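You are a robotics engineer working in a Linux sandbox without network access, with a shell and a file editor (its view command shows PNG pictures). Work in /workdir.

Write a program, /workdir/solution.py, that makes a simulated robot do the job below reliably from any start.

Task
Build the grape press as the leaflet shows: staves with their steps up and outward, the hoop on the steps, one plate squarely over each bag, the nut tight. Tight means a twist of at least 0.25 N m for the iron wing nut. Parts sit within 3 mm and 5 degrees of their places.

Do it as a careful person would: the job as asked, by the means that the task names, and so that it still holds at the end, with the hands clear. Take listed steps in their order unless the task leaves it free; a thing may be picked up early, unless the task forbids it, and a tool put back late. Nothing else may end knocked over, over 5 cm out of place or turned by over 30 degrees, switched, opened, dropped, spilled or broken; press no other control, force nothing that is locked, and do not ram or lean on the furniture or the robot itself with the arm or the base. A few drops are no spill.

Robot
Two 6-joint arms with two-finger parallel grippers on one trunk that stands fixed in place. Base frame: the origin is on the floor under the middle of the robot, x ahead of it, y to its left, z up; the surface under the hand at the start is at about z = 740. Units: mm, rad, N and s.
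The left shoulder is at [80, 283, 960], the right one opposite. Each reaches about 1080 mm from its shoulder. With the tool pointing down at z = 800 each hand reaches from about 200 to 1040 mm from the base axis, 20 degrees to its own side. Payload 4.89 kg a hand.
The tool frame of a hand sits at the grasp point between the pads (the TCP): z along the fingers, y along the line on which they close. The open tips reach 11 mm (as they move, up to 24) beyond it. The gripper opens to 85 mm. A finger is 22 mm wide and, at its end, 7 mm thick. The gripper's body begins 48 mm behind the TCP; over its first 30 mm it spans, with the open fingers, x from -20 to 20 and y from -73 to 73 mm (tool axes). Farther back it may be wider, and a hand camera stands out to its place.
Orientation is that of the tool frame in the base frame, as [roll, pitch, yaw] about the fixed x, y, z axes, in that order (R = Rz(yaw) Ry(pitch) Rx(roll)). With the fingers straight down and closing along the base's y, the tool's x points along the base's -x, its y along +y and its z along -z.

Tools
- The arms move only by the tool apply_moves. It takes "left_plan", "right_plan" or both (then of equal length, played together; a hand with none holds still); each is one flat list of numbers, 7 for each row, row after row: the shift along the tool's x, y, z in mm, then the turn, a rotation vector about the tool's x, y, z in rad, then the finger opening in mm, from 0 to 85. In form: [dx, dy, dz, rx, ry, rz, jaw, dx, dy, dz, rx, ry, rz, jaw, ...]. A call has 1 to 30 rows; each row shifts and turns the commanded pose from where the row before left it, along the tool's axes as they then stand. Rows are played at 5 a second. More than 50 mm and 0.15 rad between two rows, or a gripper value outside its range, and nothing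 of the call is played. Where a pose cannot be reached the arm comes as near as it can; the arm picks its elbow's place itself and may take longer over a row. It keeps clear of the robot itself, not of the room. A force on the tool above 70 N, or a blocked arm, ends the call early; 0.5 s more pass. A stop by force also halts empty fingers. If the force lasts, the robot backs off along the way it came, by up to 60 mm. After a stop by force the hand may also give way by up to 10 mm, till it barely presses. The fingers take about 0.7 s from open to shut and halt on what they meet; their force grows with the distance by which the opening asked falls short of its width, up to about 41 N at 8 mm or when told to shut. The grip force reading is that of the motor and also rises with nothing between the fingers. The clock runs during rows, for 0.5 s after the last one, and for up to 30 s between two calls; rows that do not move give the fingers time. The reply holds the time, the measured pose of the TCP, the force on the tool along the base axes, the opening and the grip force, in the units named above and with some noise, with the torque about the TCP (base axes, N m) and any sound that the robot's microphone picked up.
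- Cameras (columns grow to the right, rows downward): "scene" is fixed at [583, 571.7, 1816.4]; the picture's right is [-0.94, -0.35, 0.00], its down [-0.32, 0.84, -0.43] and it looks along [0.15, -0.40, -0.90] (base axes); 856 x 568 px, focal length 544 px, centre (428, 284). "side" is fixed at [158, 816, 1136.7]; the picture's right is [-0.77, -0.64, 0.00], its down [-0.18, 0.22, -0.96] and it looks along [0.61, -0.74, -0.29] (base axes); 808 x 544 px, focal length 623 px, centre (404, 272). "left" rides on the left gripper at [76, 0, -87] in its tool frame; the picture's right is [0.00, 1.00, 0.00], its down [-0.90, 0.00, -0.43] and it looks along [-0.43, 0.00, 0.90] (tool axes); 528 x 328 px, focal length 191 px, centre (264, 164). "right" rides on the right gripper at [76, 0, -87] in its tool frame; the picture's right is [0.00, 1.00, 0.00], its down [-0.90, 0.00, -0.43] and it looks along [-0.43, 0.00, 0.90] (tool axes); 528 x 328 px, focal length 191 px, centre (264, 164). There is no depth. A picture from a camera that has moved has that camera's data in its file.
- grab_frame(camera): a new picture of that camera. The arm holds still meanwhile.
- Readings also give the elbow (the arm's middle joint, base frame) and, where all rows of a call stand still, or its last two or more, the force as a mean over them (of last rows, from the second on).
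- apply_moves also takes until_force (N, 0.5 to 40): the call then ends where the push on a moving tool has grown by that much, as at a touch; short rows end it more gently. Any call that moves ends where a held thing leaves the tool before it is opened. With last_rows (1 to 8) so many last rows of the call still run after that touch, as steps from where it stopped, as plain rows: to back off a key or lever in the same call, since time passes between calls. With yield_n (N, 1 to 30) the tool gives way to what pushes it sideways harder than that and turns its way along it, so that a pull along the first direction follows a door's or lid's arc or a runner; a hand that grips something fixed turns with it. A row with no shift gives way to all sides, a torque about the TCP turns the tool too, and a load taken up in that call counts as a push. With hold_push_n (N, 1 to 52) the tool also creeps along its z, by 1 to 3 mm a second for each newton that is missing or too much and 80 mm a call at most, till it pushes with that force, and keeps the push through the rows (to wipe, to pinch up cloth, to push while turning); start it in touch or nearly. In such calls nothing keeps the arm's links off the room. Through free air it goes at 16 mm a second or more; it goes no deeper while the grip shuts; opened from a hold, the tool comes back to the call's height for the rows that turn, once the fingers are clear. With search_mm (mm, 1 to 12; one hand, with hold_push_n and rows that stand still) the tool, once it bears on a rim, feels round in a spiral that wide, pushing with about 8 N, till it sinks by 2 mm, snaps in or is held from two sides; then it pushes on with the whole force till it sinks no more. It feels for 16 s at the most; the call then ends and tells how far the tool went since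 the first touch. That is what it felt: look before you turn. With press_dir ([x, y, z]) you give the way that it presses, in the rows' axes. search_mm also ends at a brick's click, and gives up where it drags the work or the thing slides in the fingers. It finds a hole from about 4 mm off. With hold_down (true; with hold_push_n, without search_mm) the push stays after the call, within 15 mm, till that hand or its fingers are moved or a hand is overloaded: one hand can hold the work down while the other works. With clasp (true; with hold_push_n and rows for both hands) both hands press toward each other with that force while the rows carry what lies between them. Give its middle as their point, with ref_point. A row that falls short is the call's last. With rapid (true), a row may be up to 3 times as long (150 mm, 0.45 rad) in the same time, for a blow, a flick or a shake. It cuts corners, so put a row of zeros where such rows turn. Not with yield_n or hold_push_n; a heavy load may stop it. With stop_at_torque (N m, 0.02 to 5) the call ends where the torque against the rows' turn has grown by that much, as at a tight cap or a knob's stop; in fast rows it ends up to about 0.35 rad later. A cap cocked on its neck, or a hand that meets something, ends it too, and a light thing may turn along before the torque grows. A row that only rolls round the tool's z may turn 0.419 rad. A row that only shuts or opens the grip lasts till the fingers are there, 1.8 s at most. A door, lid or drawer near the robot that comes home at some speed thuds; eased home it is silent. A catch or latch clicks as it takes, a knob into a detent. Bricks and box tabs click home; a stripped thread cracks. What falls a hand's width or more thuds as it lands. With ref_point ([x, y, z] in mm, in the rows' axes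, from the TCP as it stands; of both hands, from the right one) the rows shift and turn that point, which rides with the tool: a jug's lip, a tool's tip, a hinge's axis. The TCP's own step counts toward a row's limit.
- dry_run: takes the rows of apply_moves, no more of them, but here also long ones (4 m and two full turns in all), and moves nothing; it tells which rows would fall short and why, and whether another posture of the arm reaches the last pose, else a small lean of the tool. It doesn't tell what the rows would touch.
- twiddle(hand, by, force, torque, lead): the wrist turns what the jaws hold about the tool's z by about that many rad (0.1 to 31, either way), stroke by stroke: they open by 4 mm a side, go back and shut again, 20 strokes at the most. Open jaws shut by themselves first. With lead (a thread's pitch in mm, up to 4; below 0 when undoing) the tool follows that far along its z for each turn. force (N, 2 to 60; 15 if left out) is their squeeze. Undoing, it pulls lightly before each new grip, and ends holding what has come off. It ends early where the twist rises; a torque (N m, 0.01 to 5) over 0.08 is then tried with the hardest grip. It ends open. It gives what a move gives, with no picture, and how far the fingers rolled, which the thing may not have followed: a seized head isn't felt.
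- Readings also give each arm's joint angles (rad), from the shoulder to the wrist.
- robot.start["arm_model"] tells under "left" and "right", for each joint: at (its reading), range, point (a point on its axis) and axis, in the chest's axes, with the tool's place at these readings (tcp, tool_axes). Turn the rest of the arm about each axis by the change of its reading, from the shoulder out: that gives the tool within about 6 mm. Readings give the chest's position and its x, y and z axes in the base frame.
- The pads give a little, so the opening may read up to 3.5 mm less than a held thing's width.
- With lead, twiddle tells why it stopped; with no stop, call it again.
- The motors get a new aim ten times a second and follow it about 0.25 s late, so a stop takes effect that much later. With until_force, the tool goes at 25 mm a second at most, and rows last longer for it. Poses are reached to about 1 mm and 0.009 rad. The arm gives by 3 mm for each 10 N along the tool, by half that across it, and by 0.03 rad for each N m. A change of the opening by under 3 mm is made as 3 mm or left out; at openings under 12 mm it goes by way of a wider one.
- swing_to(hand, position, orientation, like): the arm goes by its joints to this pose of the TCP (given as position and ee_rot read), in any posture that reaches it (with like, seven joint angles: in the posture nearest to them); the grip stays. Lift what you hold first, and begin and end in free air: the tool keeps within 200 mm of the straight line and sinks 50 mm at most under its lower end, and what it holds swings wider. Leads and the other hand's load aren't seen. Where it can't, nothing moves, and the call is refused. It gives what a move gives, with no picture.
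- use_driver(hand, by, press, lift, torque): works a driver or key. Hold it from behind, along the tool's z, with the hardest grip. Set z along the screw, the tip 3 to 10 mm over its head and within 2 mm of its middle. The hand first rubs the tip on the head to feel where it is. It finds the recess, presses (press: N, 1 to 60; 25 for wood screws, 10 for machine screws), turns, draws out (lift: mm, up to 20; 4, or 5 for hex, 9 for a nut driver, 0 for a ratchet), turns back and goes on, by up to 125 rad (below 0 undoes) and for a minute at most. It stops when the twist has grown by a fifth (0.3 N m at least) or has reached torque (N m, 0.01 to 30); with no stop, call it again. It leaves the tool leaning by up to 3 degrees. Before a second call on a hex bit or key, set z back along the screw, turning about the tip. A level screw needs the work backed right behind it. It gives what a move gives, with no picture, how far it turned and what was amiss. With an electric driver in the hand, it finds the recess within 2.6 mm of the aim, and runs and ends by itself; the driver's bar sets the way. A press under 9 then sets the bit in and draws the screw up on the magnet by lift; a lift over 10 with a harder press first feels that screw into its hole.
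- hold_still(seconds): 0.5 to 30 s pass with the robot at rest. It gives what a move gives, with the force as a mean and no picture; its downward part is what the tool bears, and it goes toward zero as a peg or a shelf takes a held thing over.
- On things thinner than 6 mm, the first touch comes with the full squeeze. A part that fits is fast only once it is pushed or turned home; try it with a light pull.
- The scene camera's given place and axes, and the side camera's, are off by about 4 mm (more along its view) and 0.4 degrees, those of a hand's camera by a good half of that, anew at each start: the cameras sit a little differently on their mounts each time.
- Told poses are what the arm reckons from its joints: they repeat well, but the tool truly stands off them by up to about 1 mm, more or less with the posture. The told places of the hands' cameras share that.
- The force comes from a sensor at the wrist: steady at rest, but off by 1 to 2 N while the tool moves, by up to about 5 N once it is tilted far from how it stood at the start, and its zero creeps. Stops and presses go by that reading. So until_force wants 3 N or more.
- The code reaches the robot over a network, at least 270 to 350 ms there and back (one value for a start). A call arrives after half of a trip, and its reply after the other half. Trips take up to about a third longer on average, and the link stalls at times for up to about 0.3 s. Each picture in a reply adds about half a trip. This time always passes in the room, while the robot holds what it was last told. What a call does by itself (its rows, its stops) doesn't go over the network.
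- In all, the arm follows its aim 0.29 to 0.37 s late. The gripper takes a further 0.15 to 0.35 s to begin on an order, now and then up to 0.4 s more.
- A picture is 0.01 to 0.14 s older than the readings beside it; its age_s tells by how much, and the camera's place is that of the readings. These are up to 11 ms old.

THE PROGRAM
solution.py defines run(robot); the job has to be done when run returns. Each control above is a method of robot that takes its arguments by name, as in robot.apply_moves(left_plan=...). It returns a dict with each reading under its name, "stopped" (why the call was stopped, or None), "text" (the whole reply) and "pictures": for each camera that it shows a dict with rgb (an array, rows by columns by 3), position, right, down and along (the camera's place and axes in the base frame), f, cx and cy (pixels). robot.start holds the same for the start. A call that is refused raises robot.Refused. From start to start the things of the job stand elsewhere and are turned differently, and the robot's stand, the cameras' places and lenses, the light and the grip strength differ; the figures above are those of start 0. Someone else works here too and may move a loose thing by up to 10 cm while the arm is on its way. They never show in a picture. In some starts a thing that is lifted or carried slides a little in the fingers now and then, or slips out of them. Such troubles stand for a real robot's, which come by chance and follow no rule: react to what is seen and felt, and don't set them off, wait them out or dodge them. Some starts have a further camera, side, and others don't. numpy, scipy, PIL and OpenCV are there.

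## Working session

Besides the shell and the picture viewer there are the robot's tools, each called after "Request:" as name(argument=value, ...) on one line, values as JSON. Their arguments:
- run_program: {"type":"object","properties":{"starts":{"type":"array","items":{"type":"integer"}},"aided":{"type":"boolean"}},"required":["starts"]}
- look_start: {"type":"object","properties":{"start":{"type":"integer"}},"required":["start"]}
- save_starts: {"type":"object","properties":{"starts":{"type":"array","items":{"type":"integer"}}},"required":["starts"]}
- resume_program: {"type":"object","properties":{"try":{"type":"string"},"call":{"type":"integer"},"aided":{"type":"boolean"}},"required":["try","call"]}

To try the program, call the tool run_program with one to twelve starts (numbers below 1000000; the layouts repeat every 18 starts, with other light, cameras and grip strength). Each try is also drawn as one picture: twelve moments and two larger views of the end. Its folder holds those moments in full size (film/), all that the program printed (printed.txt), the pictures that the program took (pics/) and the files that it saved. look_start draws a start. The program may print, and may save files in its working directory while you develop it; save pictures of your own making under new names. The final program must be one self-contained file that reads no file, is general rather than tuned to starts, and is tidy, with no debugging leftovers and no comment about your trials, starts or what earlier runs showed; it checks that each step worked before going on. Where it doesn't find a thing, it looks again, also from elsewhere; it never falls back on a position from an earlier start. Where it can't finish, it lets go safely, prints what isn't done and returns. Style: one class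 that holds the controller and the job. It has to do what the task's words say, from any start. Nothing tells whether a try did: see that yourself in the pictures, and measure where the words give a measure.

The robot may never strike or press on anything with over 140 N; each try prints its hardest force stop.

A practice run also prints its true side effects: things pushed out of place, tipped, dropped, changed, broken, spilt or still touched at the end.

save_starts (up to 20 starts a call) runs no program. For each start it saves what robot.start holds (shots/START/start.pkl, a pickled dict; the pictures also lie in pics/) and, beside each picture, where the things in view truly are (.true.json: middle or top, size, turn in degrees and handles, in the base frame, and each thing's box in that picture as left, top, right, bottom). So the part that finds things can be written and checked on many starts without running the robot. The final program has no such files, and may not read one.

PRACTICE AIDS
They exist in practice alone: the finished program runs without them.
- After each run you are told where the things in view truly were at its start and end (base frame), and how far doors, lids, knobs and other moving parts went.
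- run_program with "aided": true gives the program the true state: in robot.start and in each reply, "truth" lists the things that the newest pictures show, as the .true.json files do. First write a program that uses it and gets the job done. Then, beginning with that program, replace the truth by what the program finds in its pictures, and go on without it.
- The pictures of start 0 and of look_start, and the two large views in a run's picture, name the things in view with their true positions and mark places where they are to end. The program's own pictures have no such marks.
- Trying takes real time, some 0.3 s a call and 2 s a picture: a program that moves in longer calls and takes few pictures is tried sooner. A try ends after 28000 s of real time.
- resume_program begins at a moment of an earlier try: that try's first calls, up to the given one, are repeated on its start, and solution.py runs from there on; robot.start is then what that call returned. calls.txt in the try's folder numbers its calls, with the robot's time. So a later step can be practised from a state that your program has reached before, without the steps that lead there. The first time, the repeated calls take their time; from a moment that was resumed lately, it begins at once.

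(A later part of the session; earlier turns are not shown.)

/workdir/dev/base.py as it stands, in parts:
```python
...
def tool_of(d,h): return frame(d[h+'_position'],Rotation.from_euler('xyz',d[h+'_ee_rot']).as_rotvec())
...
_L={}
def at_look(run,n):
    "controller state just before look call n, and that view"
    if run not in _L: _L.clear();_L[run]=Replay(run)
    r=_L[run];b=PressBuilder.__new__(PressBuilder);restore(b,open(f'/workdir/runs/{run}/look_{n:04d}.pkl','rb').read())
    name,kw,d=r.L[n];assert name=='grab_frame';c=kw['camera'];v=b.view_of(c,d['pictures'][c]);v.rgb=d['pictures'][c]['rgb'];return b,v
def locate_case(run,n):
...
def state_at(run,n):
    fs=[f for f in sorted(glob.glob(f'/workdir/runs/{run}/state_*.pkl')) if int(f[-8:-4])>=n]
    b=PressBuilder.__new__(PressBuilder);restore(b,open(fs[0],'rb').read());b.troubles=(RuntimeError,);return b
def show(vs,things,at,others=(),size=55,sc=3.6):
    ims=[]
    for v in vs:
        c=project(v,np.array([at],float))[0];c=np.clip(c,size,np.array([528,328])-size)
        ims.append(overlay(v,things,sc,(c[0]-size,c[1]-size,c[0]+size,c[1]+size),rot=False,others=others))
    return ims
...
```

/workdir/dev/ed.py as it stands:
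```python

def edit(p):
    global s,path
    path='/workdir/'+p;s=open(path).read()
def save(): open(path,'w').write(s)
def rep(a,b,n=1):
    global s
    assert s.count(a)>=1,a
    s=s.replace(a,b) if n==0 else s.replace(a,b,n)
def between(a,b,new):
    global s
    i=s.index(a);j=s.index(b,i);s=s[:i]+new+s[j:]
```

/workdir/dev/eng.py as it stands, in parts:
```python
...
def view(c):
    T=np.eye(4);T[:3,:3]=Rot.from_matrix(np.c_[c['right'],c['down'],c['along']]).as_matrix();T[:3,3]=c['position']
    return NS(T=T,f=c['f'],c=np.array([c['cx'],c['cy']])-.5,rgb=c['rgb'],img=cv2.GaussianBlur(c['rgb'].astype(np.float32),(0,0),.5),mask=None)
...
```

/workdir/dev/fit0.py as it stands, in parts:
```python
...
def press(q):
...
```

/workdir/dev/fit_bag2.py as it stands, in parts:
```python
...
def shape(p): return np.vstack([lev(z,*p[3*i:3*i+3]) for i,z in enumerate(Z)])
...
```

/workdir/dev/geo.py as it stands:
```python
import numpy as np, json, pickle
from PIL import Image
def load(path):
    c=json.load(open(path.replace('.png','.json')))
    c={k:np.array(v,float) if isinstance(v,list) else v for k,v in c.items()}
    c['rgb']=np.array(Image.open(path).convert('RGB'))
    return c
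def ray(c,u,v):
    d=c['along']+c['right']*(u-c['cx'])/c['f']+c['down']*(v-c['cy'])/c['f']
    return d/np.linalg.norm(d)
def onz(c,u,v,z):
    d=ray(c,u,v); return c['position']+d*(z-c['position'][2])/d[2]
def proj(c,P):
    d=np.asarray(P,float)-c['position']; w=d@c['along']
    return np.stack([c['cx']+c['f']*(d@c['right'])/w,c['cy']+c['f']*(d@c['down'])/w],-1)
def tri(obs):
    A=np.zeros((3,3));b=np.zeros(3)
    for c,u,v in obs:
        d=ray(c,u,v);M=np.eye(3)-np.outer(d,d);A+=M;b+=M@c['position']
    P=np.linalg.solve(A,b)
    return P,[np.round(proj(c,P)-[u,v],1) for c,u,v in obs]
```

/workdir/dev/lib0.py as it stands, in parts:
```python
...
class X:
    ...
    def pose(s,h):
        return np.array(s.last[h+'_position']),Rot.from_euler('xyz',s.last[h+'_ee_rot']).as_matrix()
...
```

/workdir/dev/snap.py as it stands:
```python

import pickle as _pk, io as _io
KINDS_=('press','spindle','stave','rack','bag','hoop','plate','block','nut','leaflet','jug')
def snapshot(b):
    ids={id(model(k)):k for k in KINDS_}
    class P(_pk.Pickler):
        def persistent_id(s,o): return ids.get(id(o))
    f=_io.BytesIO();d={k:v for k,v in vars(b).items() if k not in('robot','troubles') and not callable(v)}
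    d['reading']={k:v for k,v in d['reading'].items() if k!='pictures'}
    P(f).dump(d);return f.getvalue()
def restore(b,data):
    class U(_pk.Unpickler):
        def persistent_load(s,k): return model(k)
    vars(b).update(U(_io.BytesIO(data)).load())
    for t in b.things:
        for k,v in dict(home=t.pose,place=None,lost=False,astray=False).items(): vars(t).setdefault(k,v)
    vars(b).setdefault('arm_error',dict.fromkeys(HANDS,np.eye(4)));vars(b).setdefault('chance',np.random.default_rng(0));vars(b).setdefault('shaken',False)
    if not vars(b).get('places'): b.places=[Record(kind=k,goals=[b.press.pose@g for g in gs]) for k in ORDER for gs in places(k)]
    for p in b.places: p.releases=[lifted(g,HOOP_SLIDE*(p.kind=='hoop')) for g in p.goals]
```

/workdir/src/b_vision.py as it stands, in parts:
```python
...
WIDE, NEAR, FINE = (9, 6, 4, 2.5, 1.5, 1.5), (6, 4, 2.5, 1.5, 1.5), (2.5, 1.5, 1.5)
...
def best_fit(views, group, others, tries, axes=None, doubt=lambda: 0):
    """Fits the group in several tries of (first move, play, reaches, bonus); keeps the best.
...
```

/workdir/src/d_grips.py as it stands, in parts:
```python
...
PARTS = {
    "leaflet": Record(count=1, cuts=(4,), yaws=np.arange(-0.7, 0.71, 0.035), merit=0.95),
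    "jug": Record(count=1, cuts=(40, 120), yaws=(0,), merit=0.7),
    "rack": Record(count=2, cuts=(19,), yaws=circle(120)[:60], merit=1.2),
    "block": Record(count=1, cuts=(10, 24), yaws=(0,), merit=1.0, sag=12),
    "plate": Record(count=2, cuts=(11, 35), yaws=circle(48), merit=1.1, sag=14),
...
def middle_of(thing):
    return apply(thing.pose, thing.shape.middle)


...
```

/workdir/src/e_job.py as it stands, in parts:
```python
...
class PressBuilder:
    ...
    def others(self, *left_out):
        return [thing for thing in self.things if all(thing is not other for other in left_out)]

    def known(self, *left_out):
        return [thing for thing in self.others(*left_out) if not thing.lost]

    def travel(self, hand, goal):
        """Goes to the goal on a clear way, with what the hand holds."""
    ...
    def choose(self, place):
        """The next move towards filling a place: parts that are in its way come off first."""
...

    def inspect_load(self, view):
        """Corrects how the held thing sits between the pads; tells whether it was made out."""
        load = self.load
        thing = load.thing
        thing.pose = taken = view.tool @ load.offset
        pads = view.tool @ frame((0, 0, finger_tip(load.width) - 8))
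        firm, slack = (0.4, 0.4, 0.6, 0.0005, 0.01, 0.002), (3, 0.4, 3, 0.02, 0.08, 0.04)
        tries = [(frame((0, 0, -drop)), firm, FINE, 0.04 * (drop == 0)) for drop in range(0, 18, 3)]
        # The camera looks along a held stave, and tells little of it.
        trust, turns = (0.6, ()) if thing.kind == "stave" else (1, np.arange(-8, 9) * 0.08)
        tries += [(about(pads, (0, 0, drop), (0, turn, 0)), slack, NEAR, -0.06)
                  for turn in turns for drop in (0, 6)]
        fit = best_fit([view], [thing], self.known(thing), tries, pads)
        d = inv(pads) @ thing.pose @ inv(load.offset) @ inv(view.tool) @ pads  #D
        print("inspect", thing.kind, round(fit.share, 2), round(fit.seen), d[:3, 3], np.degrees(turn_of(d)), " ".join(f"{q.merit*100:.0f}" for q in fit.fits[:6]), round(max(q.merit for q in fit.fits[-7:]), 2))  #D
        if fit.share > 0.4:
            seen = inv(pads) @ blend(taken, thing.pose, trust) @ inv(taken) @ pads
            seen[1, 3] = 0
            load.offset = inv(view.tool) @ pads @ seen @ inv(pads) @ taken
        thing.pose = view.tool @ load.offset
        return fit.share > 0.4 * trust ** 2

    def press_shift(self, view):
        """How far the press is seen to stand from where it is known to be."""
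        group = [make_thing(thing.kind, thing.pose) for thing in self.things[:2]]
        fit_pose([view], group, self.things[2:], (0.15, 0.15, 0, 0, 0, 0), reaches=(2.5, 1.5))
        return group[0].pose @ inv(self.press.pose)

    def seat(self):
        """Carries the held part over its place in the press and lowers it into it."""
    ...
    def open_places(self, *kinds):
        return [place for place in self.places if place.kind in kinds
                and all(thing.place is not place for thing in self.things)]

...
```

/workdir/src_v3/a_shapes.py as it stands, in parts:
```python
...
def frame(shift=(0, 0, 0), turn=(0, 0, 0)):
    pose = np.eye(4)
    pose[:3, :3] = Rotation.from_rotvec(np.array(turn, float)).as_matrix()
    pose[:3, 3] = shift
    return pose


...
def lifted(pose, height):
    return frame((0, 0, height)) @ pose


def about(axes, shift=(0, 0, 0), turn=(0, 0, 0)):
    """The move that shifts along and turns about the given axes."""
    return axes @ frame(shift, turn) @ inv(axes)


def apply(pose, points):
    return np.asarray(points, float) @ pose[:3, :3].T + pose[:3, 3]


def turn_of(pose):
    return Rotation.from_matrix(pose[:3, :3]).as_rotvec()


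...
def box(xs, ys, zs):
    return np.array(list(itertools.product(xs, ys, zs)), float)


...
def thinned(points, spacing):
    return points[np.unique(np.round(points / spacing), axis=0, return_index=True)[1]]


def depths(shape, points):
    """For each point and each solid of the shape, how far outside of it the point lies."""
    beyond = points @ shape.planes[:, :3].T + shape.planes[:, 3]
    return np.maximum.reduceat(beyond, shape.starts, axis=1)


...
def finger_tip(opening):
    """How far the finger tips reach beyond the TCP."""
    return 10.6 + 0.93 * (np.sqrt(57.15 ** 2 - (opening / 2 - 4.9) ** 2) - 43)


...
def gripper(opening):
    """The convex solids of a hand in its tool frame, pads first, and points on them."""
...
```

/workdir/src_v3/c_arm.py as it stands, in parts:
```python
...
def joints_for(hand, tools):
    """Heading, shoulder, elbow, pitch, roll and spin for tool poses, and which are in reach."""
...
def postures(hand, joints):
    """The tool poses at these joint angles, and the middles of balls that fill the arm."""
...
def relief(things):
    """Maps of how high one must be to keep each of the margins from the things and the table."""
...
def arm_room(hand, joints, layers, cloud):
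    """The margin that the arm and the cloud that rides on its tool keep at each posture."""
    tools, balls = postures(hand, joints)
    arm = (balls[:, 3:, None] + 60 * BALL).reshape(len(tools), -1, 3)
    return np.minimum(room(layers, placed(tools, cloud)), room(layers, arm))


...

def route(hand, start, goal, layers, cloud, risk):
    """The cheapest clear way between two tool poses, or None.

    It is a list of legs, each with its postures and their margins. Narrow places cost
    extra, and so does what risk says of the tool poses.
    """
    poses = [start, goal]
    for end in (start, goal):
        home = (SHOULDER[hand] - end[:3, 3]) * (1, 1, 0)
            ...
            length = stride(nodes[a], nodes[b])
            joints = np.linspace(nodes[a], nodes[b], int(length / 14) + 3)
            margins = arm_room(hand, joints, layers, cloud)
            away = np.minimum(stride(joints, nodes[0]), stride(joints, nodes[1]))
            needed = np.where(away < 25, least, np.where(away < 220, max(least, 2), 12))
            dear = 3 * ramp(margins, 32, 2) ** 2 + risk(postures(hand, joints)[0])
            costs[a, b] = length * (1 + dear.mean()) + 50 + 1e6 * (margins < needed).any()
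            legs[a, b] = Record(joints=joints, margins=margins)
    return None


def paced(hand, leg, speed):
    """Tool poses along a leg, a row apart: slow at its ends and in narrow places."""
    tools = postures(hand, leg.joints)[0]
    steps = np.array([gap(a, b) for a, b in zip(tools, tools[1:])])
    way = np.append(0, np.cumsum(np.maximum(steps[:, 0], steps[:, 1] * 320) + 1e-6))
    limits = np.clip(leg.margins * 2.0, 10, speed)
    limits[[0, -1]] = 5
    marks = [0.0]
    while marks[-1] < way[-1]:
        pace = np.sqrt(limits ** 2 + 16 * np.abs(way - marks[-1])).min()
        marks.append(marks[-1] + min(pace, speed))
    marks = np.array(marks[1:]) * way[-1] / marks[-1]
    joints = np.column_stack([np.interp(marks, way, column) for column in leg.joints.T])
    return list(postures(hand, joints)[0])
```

```bash
cd /workdir && cat > /tmp/v.py <<'E'
exec(open('/workdir/dev/base.py').read())
b,v=at_look('023_start11',453);load=b.load;hand=load.hand
goal=lifted(load.goal@inv(load.offset),load.rise)
cloud=gripper(load.width).cloud
sunk = inv(goal) @ lifted(goal, -PARTS[load.thing.kind].sag) @ load.offset
held = thinned(load.thing.shape.cloud, 4)
c2 = np.vstack([cloud, apply(load.offset, held[::2]), apply(sunk, held)])
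layers=relief(b.others(load.thing))
j,f=joints_for(hand,[b.aim[hand],goal]);print(j,f,goal)
print(arm_room(hand,j,layers,c2),arm_room(hand,j,layers,cloud))
for up in (10,30,60,100,140,200):
    j,f=joints_for(hand,[lifted(b.aim[hand],up),lifted(goal,up)]);print(up,f,arm_room(hand,j,layers,c2),j[:,2:])
print(b.press.pose[:3,3],[(t.kind,middle_of(t).round()) for t in b.things if t.kind not in('stave',)])
E
python /tmp/v.py
```

```text
[[ 0.08  0.63  1.67  0.02  0.16  1.59]
 [ 0.85  1.31  0.71 -0.4  -1.    2.03]] [ True  True] [[  0.44  -0.46   0.77 710.49]
 [ -0.23  -0.89  -0.4  214.55]
 [  0.87  -0.    -0.5  814.81]
 [  0.     0.     0.     1.  ]]
[12 20] [12 32]
10 [ True  True] [20 32] [[ 1.66  0.02  0.16  1.59]
 [ 0.72 -0.4  -1.    2.03]]
30 [ True  True] [32 32] [[ 1.65  0.02  0.16  1.59]
 [ 0.73 -0.4  -1.    2.03]]
60 [ True  True] [32 32] [[ 1.63  0.02  0.16  1.59]
 [ 0.73 -0.4  -1.    2.03]]
100 [ True  True] [32 32] [[ 1.59  0.02  0.16  1.59]
 [ 0.73 -0.4  -1.    2.03]]
140 [ True  True] [32 32] [[ 1.54  0.02  0.16  1.59]
 [ 0.71 -0.4  -1.    2.03]]
200 [ True  True] [32 32] [[ 1.45  0.02  0.16  1.59]
 [ 0.64 -0.4  -1.    2.03]]
[800.19 -50.37 740.  ] [('press', array([787., -50., 780.])), ('spindle', array([800., -50., 855.])), ('leaflet', array([1115.,  250.,  876.])), ('jug', array([1286., -421.,  820.])), ('rack', array([785., 109., 751.])), ('rack', array([ 809., -246.,  751.])), ('block', array([999., -78., 753.])), ('plate', array([1025., -441.,  759.])), ('plate', array([ 897., -371.,  759.])), ('bag', array([841., -50., 810.])), ('bag', array([761., -50., 810.])), ('hoop', array([814., 320., 748.])), ('nut', array([ 936., -572.,  755.]))]
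```

```bash
cd /workdir && cat >> /tmp/v.py <<'E'
src=open('/workdir/src/c_arm.py').read();i=src.index('def route');j=src.index('def paced')
exec(src[i:j].replace("    return None","    print('it',_,total[1],len(nodes),len(legs));[print(k,v.margins) for k,v in list(legs.items())[:25]]\n    return None"))
r=route(hand,b.aim[hand],goal,layers,c2,lambda t:np.zeros(1));print(r and len(r))
b.play=lambda *a,**k:None
try: b.travel(hand,goal);print('ok')
except RuntimeError as e: print(e)
print(b.aim[hand],load.rise)
E
python /tmp/v.py | tail -42 | cut -c1-230
```

```text
  0  0  0  0  2  7 12 12 12 12 12 20 20]
(np.int32(39), 1) [20 20 32 20 20 20 20]
(np.int32(0), np.int32(39)) [12 12 20 12 12  7  4  0  0  0  0  0  0  0  0  0  0  0  0  0  0  0  0  0  0  0  0  0  0  0  0  0  0  0  0  0  0  0  0  0  0  0  0  0  0  0  0  0  0  0  0  0  0  0  0  0
  0  0  0  0  0  4  7 12 20]
(np.int32(0), np.int32(13)) [12 20 20 12 12  7  7]
(np.int32(13), 1) [ 7  2  0  0  0  0  0  0  0  0  0  0  0  0  0  0  0  0  0  0  0  0  0  0  0  0  0  0  0  0  0  0  0  0  0  0  0  0  0  0  0  0  0  0  0  0  0  0  0  0  0  0  0  0  0  0
  4  7 12 12 12 12 12 20 20]
(np.int32(0), np.int32(21)) [12 12 20 20 12  7  4  0  0  0  0  0  0  0  0  0  0  0  0  0  0  0  0  0  0  0  0  0  0  0  0  0  0  0  0  0  0  0  0  0  0  0  0  0  0  0  0  0  0  0  0  0  0  0  0  0
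  0  0  2  7 12 20 20 32 32 32 32]
(np.int32(21), 1) [32 32 32 20 20]
(np.int32(22), 1) [32 32 32 32 32 32 20]
(np.int32(0), np.int32(22)) [12 12 20 20 12  7  4  0  0  0  0  0  0  0  0  0  0  0  0  0  0  0  0  0  0  0  0  0  0  0  0  0  0  0  0  0  0  0  0  0  0  0  0  0  0  0  2  4  2  0  0  0  0  0  0  2
  2  7 12 12 20 32 32 32 32 32]
(np.int32(38), 1) [ 7 12 12 20 20 20 20 20 20 20 20 20]
(np.int32(0), np.int32(38)) [12 12 20 20 12 12  7  2  0  0  0  0  0  0  0  0  0  0  0  0  0  0  0  0  0  0  0  0  0  0  0  0  0  0  0  0  0  0  0  0  0  0  0  0  0  0  0  0  0  0  0  0  0  0  0  0
  0  0  0  0  4  7]
(np.int32(0), np.int32(2)) [12 20 32 32 32]
(np.int32(2), 1) [32 20 20 20 12  7  4  0  0  0  0  0  0  0  0  0  0  0  0  0  0  0  0  0  0  0  0  0  0  0  0  0  0  0  0  0  0  0  0  0  0  0  0  0  0  0  0  0  0  0  0  0  0  0  0  0
  0  0  0  0  0  4  7 12 12 12 12 20 20 20]
(np.int32(0), np.int32(23)) [12 12 20 12 12  7  4  0  0  0  0  0  0  0  0  0  0  0  0  0  0  0  0  0  0  0  0  0  0  0  0  0  0  0  0  0  0  0  0  0  0  0  0  0  2  4 12 12 20 12 12 20 12 12 12 12
 20 20 20 32 32 32 32 32 32]
(np.int32(23), 1) [32 32 32 32 32 32 32 32 20]
(np.int32(0), np.int32(26)) [12 12 20 20 12 12  7  4  0  0  0  0  0  0  0  0  0  0  0  0  0  0  0  0  0  0  0  0  0  0  0  0  0  0  0  0  0  0  0  0  0  0  0  0  0  0  0  0  0  0  0  0  0  0  0  0
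  0  0  0  7 12 12 20]
(np.int32(26), 1) [20 20 20 20 20 20 20 20 20 20 20]
(np.int32(0), np.int32(37)) [12 12 20 20 12 12  7  4  0  0  0  0  0  0  0  0  0  0  0  0  0  0  0  0  0  0  0  0  0  0  0  0  0  0  0  0  0  0  0  0  0  0  0  0  0  0  0  0  0  0  0  0  0  0  0  0
  0  0  4  7 12 20]
(np.int32(37), 1) [20 20 20 20 32 32 20 20 20 20 20 20 20]
(np.int32(0), np.int32(18)) [12 20 20 20 12 12]
(np.int32(18), 1) [12 12  7  7  7 12  7  4  0  0  0  0  0  0  0  0  0  0  0  0  0  0  0  0  0  0  0  0  0  0  0  0  0  0  0  0  0  0  0  0  0  0  0  0  0  0  0  0  0  0  0  0  0  0  0  0
  0  0  0  0  0  4 12 12 12 12 20 20 20]
(np.int32(36), 1) [32 32 32 32 32 20 20 20 20 20]
(np.int32(0), np.int32(36)) [12 12 20 20 12 12  7  4  0  0  0  0  0  0  0  0  0  0  0  0  0  0  0  0  0  0  0  0  0  0  0  0  0  0  0  0  0  0  0  0  0  0  0  0  0  0  0  0  0  0  0  0  0  0  0  0
  0  0  4 12 12 20 32 32 32 32]
(np.int32(0), np.int32(24)) [12 12 20 12 12  7  4  0  0  0  0  0  0  0  0  0  0  0  0  0  0  0  0  0  0  0  0  0  0  0  0  0  0  0  0  0  0  0  0  0  0  4  7 12 20 20 32 20 20 20 20 20 12 12 12 20
 20 20 32 32 32 32 32 32 32]
(np.int32(24), 1) [32 32 32 32 32 32 32 32 32 32 20]
there is no clear way for the arm
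[[   0.09   -1.     -0.03  684.74]
 [  -0.98   -0.09    0.16 -199.73]
 [  -0.16    0.01   -0.99  803.12]
 [   0.      0.      0.      1.  ]] 32.0
```

```bash
cd /workdir && python /tmp/v.py | grep '^it'; cat dev/t_plan.py
```

```text
it 399 2615.9661251432008 42 546
exec(open('/workdir/dev/base.py').read())
for run in sys.argv[1:]:
    t0=time.time();b=world(run);print(run,len(b.things),f'{time.time()-t0:.0f}s');rises={}
    for place in b.places:
        t0=time.time()
        for _ in range(3):
            m=b.choose(place);g=m.grip;t=m.thing;L=relief(b.others(t));up=headroom(t,t.pose,L)
            rises.setdefault(t.kind,set()).add((round(up),round(m.rise)))
            off=inv(g);cloud=np.vstack([gripper(m.width).cloud,apply(inv(m.goal@g)@lifted(m.goal@g,-PARTS[t.kind].sag)@off,thinned(t.shape.cloud,4))])
            legs=route(m.hand,lifted(t.pose@g,up),lifted(m.goal@g,m.rise),L,cloud,lambda t:np.zeros(1))
            if m.cost>4.5 or _ or not m.final or not legs or t.kind=='hoop': print('  ',t.kind,m.hand,t.pose[:2,3].round(),m.goal[:2,3].round(),'w',m.width,g[:3,3].round(),g[:3,2],f'{m.cost:.2f} {time.time()-t0:.1f}s','' if m.final else 'RELAY','NO ROUTE' if not legs else len(legs))
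            t.pose=m.goal;t.rack=None;t.astray=True
            if m.final: t.place=place;break
    print('  ',rises)
    hoop=[t for t in b.things if t.kind=='hoop'][0]
    for t in b.things:
        if t.kind in('plate','block','nut'): t.place=None;t.pose=t.home
    st=[t for t in b.things if t.kind=='stave'][0];st.place=None
    t0=time.time();m=b.choose(b.open_places(*ORDER)[0]);print('   off:',m.thing.kind,m.hand,m.width,m.goal[:3,3],m.cost,f'{time.time()-t0:.1f}s')
```

```bash
cd /workdir && awk '/^#239 /{p=1} /^#275 /{p=0} p' runs/023_start2/printed.txt | grep -v '^   guess\|^   flips\|grab_frame\| w 8[45]\.\|^====\|^review\|^off' | cut -c1-190; cat > /tmp/v.py <<'E'
exec(open('/workdir/dev/base.py').read())
ims=[]
for run,n in (('023_start2',239),('023_start0',425),('023_start13',250)):
    b,t,vs=locate_case(run,n);b2=state_at(run,n);t=[q for q in b2.things if q.astray and not q.place][0]
    ims.append(np.hstack(show(vs,[t],middle_of(t),b2.others(t),size=90,sc=2.3)))
cv2.imwrite('/workdir/pics/m.png',np.vstack(ims)[...,::-1])
E
python /tmp/v.py
```

```text
locate stave 0.91 [622.33  27.01 815.01] [-0.91  0.41  0.06] [-0.28 -0.73  0.63] spot [621.94  26.99 812.2 ] hover -5.5
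MOVE stave right [667.93   6.73 812.04] [830.    99.63 740.  ] w 28 grip [18.09 -0.   90.09] [-0.71  0.   -0.71] cam [ 0.71 -0.   -0.71] cost 4.31 32 False
#241 t658 r n25 [583.3  18.7 868.2] F [-1.2, -0.9, -0.3] w 43.1 0.0   
#242 t660 r n5 [538.2  19.1 852.9] F [-1.2, -1.1, 0.2] w 43.1 0.0   
confirm stave 0.88 0.86 132 [0.23 0.  ]
#244 t663 r n2 [544.8  19.8 849. ] F [-1.9, -1.2, 0.7] w 43.1 0.0   
#245 t665 r n4 [572.4  27.9 833.9] F [-3.0, -1.3, 0.5] w 43.1 0.7 {'until_force': 8} stopped in row 4 (right hand): the force on the tool changed by as much as was asked; the commanded pose 
Trying again, as the fingers met something on the way to the stave.
#246 t667 r n1 [572.4  27.9 833.9] F [-2.7, -1.2, -0.1] w 43.1 0.2   left_mean force: [0.32, -1.1, 0.01] | right_mean force: [-2.73, -1.13, -0.04]
#247 t669 r n5 [530.5  16.6 858.2] F [-0.9, -0.5, 0.0] w 43.1 0.1   
#248 t671 r n4 [575.3  17.1 873.9] F [-2.0, -0.8, 0.3] w 43.1 0.1   
#249 t677 r n26 [ 431.5 -479.2 1111.5] F [0.0, 0.3, 0.5] w 43.1 0.0   
locate stave 0.92 [622.07  26.97 815.15] [-0.91  0.4   0.06] [-0.28 -0.73  0.63] spot [622.11  27.09 811.5 ] hover -4.1
MOVE stave right [667.68   6.72 812.05] [830.    99.63 740.  ] w 28 grip [18.09  0.   90.09] [-0.71  0.   -0.71] cam [-0.71  0.    0.71] cost 4.31 32 False
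#268 t748 r n23 [582.   18.7 866.7] F [-1.4, -1.0, 0.7] w 43.1 0.1   
#269 t750 r n5 [537.8  18.5 852. ] F [-1.8, -0.8, 0.6] w 43.1 0.1   
confirm stave 0.83 0.81 95 [0.04 0.  ]
#271 t753 r n2 [545.   20.5 849.3] F [-1.9, -0.9, 0.1] w 43.1 0.1   
#272 t755 r n4 [572.1  28.2 834.1] F [-3.4, -1.5, 0.1] w 43.1 0.3 {'until_force': 8} stopped in row 3 (right hand): the force on the tool changed by as much as was asked; the commanded pose 
Trying again, as the fingers met something on the way to the stave.
#273 t757 r n1 [572.   28.1 834. ] F [-2.3, -1.2, 0.0] w 43.1 0.0   left_mean force: [1.61, -0.23, -0.17] | right_mean force: [-2.43, -0.9, -0.08]
#274 t759 r n5 [530.   16.3 858.3] F [-1.6, -0.7, 0.3] w 43.1 0.1   
```

View /workdir/pics/m.png

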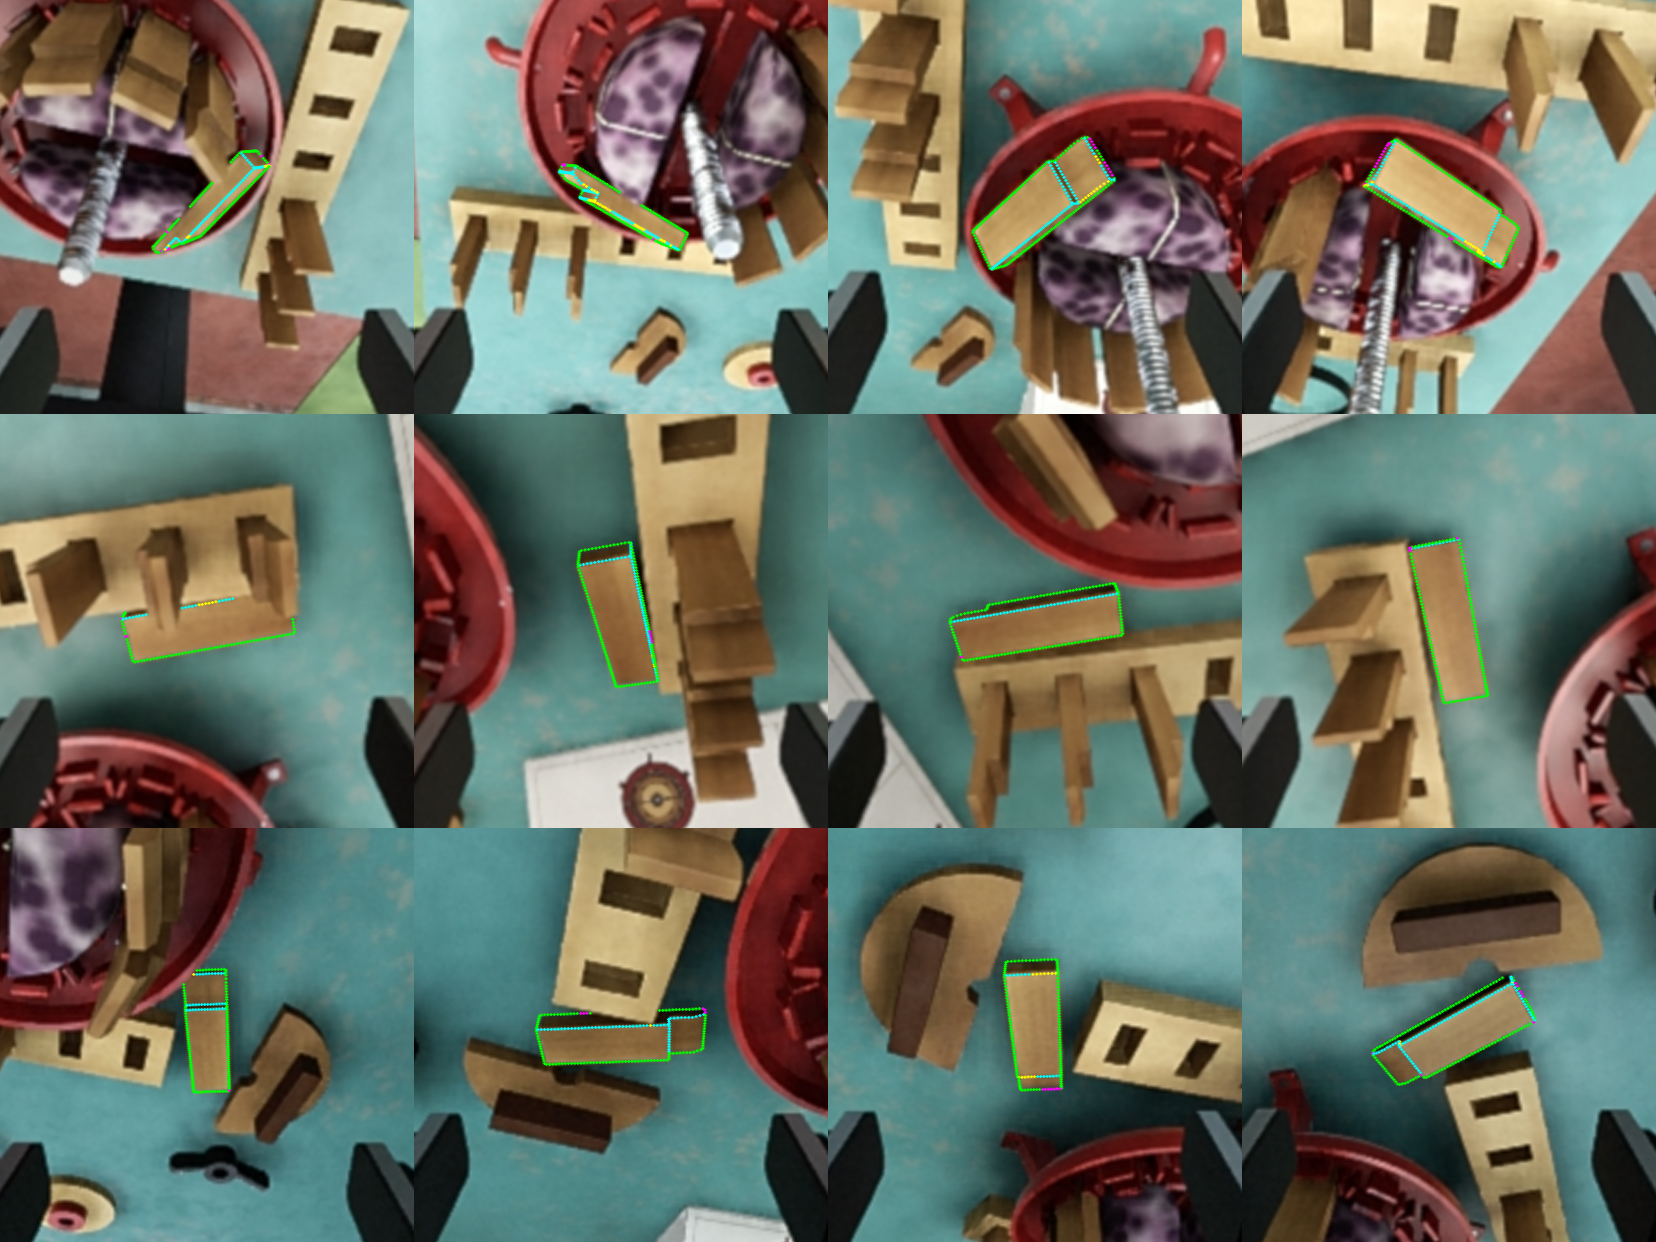

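```bash
cd /workdir && cp -r src src_v4 && cat > /tmp/e.py <<'E'
exec(open('/workdir/dev/ed.py').read())
edit('src/e_job.py')
between('    def inspect_load(self, view):','    def press_shift','''    def inspect_load(self, view):
        """Corrects how the held thing sits between the pads; tells whether it was made out."""
        load = self.load
        thing = load.thing
        thing.pose = taken = view.tool @ load.offset
        pads = view.tool @ frame((0, 0, finger_tip(load.width) - 8))
        firm = (0.3, 0.4, 0.5, 0.0005, 0.007, 0.002)
        tries = [(frame((0, 0, -drop)), firm, FINE, 0.05 * (drop == 0)) for drop in range(0, 18, 3)]
        if thing.kind == "stave":
            # Slid down to its bevelled end, a stave tips towards a pad.
            slack = (0.3, 0.4, 1.5, 0.03, 0.007, 0.002)
            turns = box((-0.1, -0.05, 0, 0.05, 0.1), [0], [0])
            drops = np.array([8, 11, 14]) - (inv(load.grip)[2, 3] - load.offset[2, 3]) * -1
        else:
            slack, drops = (3, 0.4, 3, 0.02, 0.08, 0.04), (0, 6)
            turns = box([0], np.arange(-8, 9) * 0.08, [0])
        tries += [(lifted(about(pads, turn=turn), -drop), slack, NEAR, -0.06)
                  for turn in turns for drop in drops]
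        fit = best_fit([view], [thing], self.known(thing), tries, pads)
        d = inv(pads) @ thing.pose @ inv(load.offset) @ inv(view.tool) @ pads  #D
        print("inspect", thing.kind, round(fit.share, 2), round(fit.seen), d[:3, 3], np.degrees(turn_of(d)), " ".join(f"{q.merit*100:.0f}" for q in fit.fits[:6]), round(max(q.merit for q in fit.fits[6:]), 2))  #D
        if fit.share > 0.4:
            seen = inv(pads) @ thing.pose @ inv(taken) @ pads
            seen[1, 3] = 0
            load.offset = inv(view.tool) @ pads @ seen @ inv(pads) @ taken
        thing.pose = view.tool @ load.offset
        return fit.share > (0.15 if thing.kind == "stave" else 0.4)

''')
save()
E
python /tmp/e.py; cat > dev/t_insp.py <<'E'
exec(open('/workdir/dev/base.py').read())
import re,io,contextlib
from multiprocessing import Pool
kind=sys.argv[1]
def one(d):
    run=os.path.basename(d);L=open(d+'/printed.txt').read().splitlines();out=[]
    for i,l in enumerate(L):
        if l.startswith('inspect '+kind):
            n=int(L[i-1].split()[0][1:])
            if not os.path.exists(f'{d}/look_{n:04d}.pkl'): continue
            h=[x.split()[2] for x in L[i+1:i+6] if x.startswith('seat height')]
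            try: b,v=at_look(run,n)
            except Exception as e: continue
            f=io.StringIO()
            with contextlib.redirect_stdout(f): b.inspect_load(v)
            out.append(f'{run} #{n} old {l.split()[2]} seat {h[0] if h else "-"} | {f.getvalue().strip()[8+len(kind):]}')
    return out
if __name__=='__main__':
    ds=[d for p in sys.argv[2:] for d in sorted(glob.glob(f'/workdir/runs/{p}*')) if os.path.exists(d+'/log.pkl')]
    with Pool(4) as p:
        for o in p.imap(one,ds):
            for l in o: print(l,flush=True)
E
nproc; OMP_NUM_THREADS=1 timeout 550 python dev/t_insp.py stave 023_start11 016_start3 > /tmp/o.txt 2>&1; cat /tmp/o.txt | cut -c1-170
```

```text
2
023_start11 #75 old 0.22 seat 25.6 |  0.85 96 [ 2.72  0.76 13.68] [-3.96  0.03  0.04] 18 17 22 23 28 27 0.78
023_start11 #80 old 0.17 seat 25.5 |  0.81 80 [1.72 1.08 9.91] [-4.33  0.17  0.04] 19 11 16 21 21 19 0.76
023_start11 #85 old 0.14 seat - |  0.82 80 [ 2.03  1.23 10.72] [-4.9  -0.22  0.04] 16 11 13 15 20 18 0.77
023_start11 #86 old 0.1 seat - |  0.82 80 [ 2.03  1.23 10.71] [-4.88 -0.23  0.04] 13 8 9 15 18 13 0.77
023_start11 #126 old 0.85 seat -0.16 |  0.85 87 [-0.01  0.45  0.07] [ 0.   -0.03 -0.  ] 89 82 73 67 66 62 0.63
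023_start11 #144 old 0.44 seat 10.26 |  0.84 92 [ 2.07 -0.08 10.41] [ 2.32 -0.24 -0.01] 53 49 46 49 50 39 0.8
023_start11 #149 old 0.46 seat 17.62 |  0.84 93 [ 1.8  -0.32  9.29] [1.9  0.07 0.  ] 44 44 37 45 47 37 0.8
023_start11 #154 old 0.38 seat 18.02 |  0.77 93 [ 0.38 -0.14  3.48] [ 2.53  0.12 -0.03] 38 39 33 28 25 19 0.74
023_start11 #159 old 0.22 seat 17.92 |  0.66 79 [0.8  0.07 3.7 ] [ 4.1   0.2  -0.01] 28 24 21 19 14 16 0.64
023_start11 #164 old 0.21 seat - |  0.69 79 [ 0.43 -0.05  3.45] [ 3.92  0.22 -0.  ] 29 22 21 16 17 17 0.67
023_start11 #198 old 0.44 seat 17.39 |  0.75 46 [-2.27  0.16 10.62] [-2.11  0.09 -0.01] 43 37 51 58 57 51 0.76
023_start11 #203 old 0.4 seat 17.49 |  0.71 47 [-0.17  0.01  1.8 ] [-3.02 -0.07 -0.  ] 57 57 53 48 46 41 0.74
023_start11 #208 old 0.33 seat 17.39 |  0.71 37 [-0.87 -0.13  3.99] [-4.09 -0.04 -0.02] 41 41 37 39 39 39 0.71
023_start11 #213 old 0.21 seat 17.39 |  0.63 31 [-0.89 -0.12  3.85] [-4.53 -0.04 -0.02] 36 33 34 32 27 29 0.66
023_start11 #218 old 0.33 seat - |  0.63 26 [-0.88 -0.37  3.95] [-5.25 -0.06 -0.01] 40 34 33 28 26 22 0.65
023_start11 #253 old 0.74 seat -0.39 |  0.75 49 [0.06 0.26 0.14] [-0.    0.04 -0.  ] 85 79 73 71 64 61 0.67
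023_start11 #314 old 0.82 seat 1.95 |  0.82 78 [0.17 0.45 3.21] [-0.    0.25  0.01] 77 82 80 79 71 66 0.76
023_start11 #375 old 0.71 seat 2.8 |  0.7 52 [0.05 0.03 0.13] [-0.    0.02 -0.01] 81 76 76 73 69 64 0.68
023_start11 #392 old 0.82 seat -0.3 |  0.82 75 [0.05 0.2  0.14] [0.   0.07 0.  ] 86 82 76 65 61 59 0.68
023_start11 #409 old 0.81 seat 3.75 |  0.81 79 [0.05 0.19 0.09] [0.   0.17 0.  ] 87 80 77 72 59 56 0.75
023_start11 #453 old 0.78 seat - |  0.78 53 [-0.11  0.4  -0.24] [ 0.   -0.14  0.02] 87 37 23 26 17 18 0.35
023_start11 #454 old 0.78 seat - |  0.78 52 [-0.09  0.42 -0.09] [ 0.   -0.12  0.03] 87 34 15 30 15 20 0.32
023_start11 #455 old 0.78 seat - |  0.78 53 [-0.01  0.38 -0.09] [ 0.   -0.02  0.02] 87 30 17 36 14 19 0.36
023_start11 #456 old 0.78 seat - |  0.78 52 [-0.01  0.4  -0.02] [ 0.   -0.01  0.02] 87 33 16 30 17 19 0.3
023_start11 #457 old 0.78 seat - |  0.78 52 [-0.02  0.42 -0.  ] [ 0.   -0.04  0.02] 87 17 19 28 17 20 0.33
023_start11 #458 old 0.78 seat - |  0.78 52 [-0.01  0.41  0.01] [ 0.   -0.    0.02] 87 29 15 28 16 19 0.38
023_start11 #459 old 0.78 seat - |  0.78 52 [ 0.02  0.39 -0.03] [ 0.   -0.01  0.02] 87 21 15 33 17 21 0.38
023_start11 #460 old 0.78 seat - |  0.78 52 [ 0.01  0.39 -0.02] [0.   0.01 0.02] 87 27 17 29 15 20 0.33
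023_start11 #461 old 0.78 seat - |  0.78 52 [0.   0.39 0.02] [0.   0.02 0.02] 87 21 21 32 13 22 0.36
023_start11 #462 old 0.78 seat - |  0.78 52 [-0.    0.39  0.  ] [ 0.   -0.02  0.02] 87 31 13 29 13 17 0.35
023_start11 #463 old 0.77 seat - |  0.77 52 [-0.    0.38  0.  ] [ 0.   -0.01  0.02] 86 24 19 35 16 18 0.36
023_start11 #464 old 0.77 seat - |  0.77 52 [-0.    0.38 -0.02] [ 0.   -0.01  0.02] 86 27 15 31 13 18 0.34
023_start11 #465 old 0.77 seat - |  0.77 52 [ 0.01  0.37 -0.02] [0.   0.01 0.02] 86 17 11 30 16 18 0.32
016_start3 #77 old 0.81 seat 0.18 |  0.8 79 [-0.02  0.06  0.02] [ 0.   -0.09  0.  ] 84 81 68 66 63 62 0.64
016_start3 #92 old 0.84 seat -0.14 |  0.83 78 [ 0.06 -0.31  0.21] [ 0.   -0.01 -0.01] 89 80 72 69 66 63 0.66
016_start3 #108 old 0.58 seat 10.24 |  0.83 80 [-0.02  0.66 12.07] [-0.01 -0.02  0.01] 82 75 77 82 85 83 0.8
016_start3 #113 old 0.72 seat 10.27 |  0.84 80 [ 0.08  0.49 12.09] [-0.    0.21  0.01] 73 73 77 79 86 83 0.8
016_start3 #141 old 0.83 seat 0.0 |  0.83 76 [-0.07 -0.18  0.03] [-0.   -0.08 -0.  ] 89 83 70 67 62 59 0.65
016_start3 #158 old 0.65 seat -0.22 |  0.82 78 [-0.07 -0.5   0.02] [-0.   -0.02 -0.01] 88 80 73 68 67 66 0.64
016_start3 #174 old 0.82 seat 1.39 |  0.82 78 [ 0.11 -0.07  0.19] [-0.   0.2 -0. ] 86 85 84 71 68 65 0.77
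016_start3 #190 old 0.84 seat -0.3 |  0.83 79 [-0.02 -0.17  0.13] [ 0.   -0.08 -0.  ] 89 78 72 68 66 65 0.65
016_start3 #214 old 0.83 seat -0.13 |  0.83 78 [ 0.02 -0.26  0.09] [ 0.   -0.03 -0.01] 87 85 72 68 65 60 0.65
016_start3 #230 old 0.76 seat -0.54 |  0.76 51 [ 0.05 -0.01  0.22] [-0.   -0.09 -0.  ] 83 72 65 65 58 58 0.62
016_start3 #246 old 0.84 seat -0.31 |  0.83 78 [ 0.09 -0.03  0.18] [-0.   -0.02  0.  ] 89 78 71 66 59 61 0.65
016_start3 #262 old 0.64 seat 2.87 |  0.64 49 [-0.05  0.25  0.03] [-0.   -0.05  0.  ] 70 69 64 57 53 52 0.56
016_start3 #279 old 0.69 seat -0.1 |  0.73 77 [-0.13 -0.21 -0.07] [-0.   -0.35 -0.01] 80 61 58 54 52 49 0.53
016_start3 #296 old 0.67 seat -0.33 |  0.67 49 [0.02 0.11 0.19] [-0.   -0.08  0.  ] 73 65 56 55 51 49 0.53
```

```bash
cd /workdir && cat > /tmp/e.py <<'E'
exec(open('/workdir/dev/ed.py').read())
edit('src/e_job.py')
rep('''            slack = (0.3, 0.4, 1.5, 0.03, 0.007, 0.002)
            turns = box((-0.1, -0.05, 0, 0.05, 0.1), [0], [0])
            drops = np.array([8, 11, 14]) - (inv(load.grip)[2, 3] - load.offset[2, 3]) * -1
''','''            slack, drops = (0.3, 0.4, 1.5, 0.03, 0.007, 0.002), (0, 4, 8, 11)
            turns = box((-0.09, -0.03, 0.03, 0.09), [0], [0])
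''')
save()
E
python /tmp/e.py; sed -i 's/Pool(4)/Pool(2)/' dev/t_insp.py; OMP_NUM_THREADS=1 timeout 570 python dev/t_insp.py stave 022 021 > /tmp/o.txt 2>&1; wc -l /tmp/o.txt; python - <<'E'
import re
for l in open('/tmp/o.txt'):
    a,b=l.split('|');v=[float(x) for x in re.findall(r'-?\d+\.?\d*',b)];s=a.split()[-1]
    if v[0]<0.62 or abs(v[4])>1 or abs(v[5])>0.3 or (s!='-' and abs(float(s))>1.5): print(l.rstrip()[:150])
E
```

```text
99 /tmp/o.txt
022_start22 #172 old 0.41 seat 4.43 |  0.83 82 [ 0.08  0.21 11.41] [-1.2   0.01  0.  ] 67 62 63 69 72 67 0.78
022_start22 #224 old 0.57 seat -0.24 |  0.53 53 [-0.03  0.29  0.08] [-0.   -0.06  0.01] 62 54 53 50 47 46 0.56
022_start22 #267 old 0.46 seat -0.08 |  0.42 54 [0.05 0.21 0.19] [ 0.   -0.06  0.  ] 49 45 40 35 40 39 0.47
022_start24 #97 old 0.63 seat -5.24 |  0.84 79 [-0.12 -0.79 -0.02] [ 0.   -0.07 -0.01] 86 76 60 60 60 60 0.75
022_start24 #149 old 0.82 seat 1.53 |  0.83 78 [-0.2  -0.13  5.86] [-0.   -0.29 -0.  ] 83 82 83 79 69 64 0.79
022_start24 #166 old 0.77 seat -1.67 |  0.82 78 [ 0.   -0.58  0.19] [ 0.    0.04 -0.01] 83 77 72 65 61 60 0.74
022_start24 #291 old 0.45 seat -1.53 |  0.72 77 [-0.02 -0.63 -0.02] [ 0.    0.01 -0.01] 74 73 61 58 54 50 0.68
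022_start24 #309 old 0.2 seat - |  0.56 55 [ 0.01 -0.75  0.06] [ 0.   -0.02 -0.01] 59 59 51 50 48 41 0.57
022_start24 #310 old 0.27 seat - |  0.62 54 [-0.11 -0.75  2.81] [ 0.   -0.01 -0.02] 62 65 57 52 49 43 0.64
022_start24 #346 old 0.71 seat 2.47 |  0.69 58 [-0.05  0.02  0.03] [-0.   -0.09 -0.  ] 74 72 66 63 60 58 0.68
022_start28 #260 old 0.69 seat 1.81 |  0.78 80 [-0.1  -0.43  9.36] [-1.04  0.01 -0.  ] 63 58 64 67 60 56 0.74
```

```bash
cd /workdir && cat > /tmp/v.py <<'E'
exec(open('/workdir/dev/base.py').read())
b,v=at_look('023_start2',243);b2=state_at('023_start2',239);t=[q for q in b2.things if q.astray and not q.place][0]
m=b2.choose(b2.open_places('stave')[0]);goal=t.pose@m.grip;L=_L['023_start2'].L
tool=b.arm_error['right']@tool_of(L[245][2],'right');print(inv(goal)@tool,L[245][2]['right_wrist_torque'],L[244][2]['right_wrist_torque'])
print(goal)
c=gripper(43).cloud
for o in b2.things:
    d=depths(o.shape,apply(inv(o.pose)@tool,c)).min(1)
    if d.min()<12: print(o.kind,o is t,d.min().round(1),c[d.argmin()],apply(tool,c[d.argmin()]),middle_of(o))
j=joints_for('right',[tool])[0];print(j,L[245][2]['right_joint angles'],postures('right',j)[1][0][-8:])
E
python /tmp/v.py; python - <<'E'
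import json,glob
for t in json.load(open(glob.glob('/workdir/shots/2/pics/*scene.true.json')[0])): print(t) if 'bag' in str(t) else None
E
```

```text
[[  1.     0.    -0.     0.21]
 [ -0.     1.     0.    -0.33]
 [  0.    -0.     1.   -10.  ]
 [  0.     0.     0.     1.  ]] [0.03, -0.1, 0.07] [0.08, 0.04, 0.18]
[[  0.45  -0.3    0.84 580.65]
 [ -0.8   -0.55   0.23  30.12]
 [  0.4   -0.78  -0.48 828.71]
 [  0.     0.     0.     1.  ]]
press False 1.5 [-11.    28.5   18.54] [574.57  25.02 798.34] [637.1   99.64 780.  ]
stave True 7.0 [ 5.5  21.5  21.47] [586.52  16.4  808.95] [622.33  27.01 815.01]
[[ 0.63  0.84  2.01 -1.03 -0.32  1.86]] [0.634, 0.845, 0.0, 2.007, 3.882, 1.89, -1.861] [[ 406.37 -165.85  866.36]
 [ 366.74 -111.83  866.36]
 [ 327.1   -57.81  866.36]
 [ 327.1   -57.81  866.36]
 [ 347.84  -42.6   909.23]
 [ 368.58  -27.38  952.1 ]
 [ 368.58  -27.38  952.1 ]
 [ 427.54  -11.4   917.91]]
```

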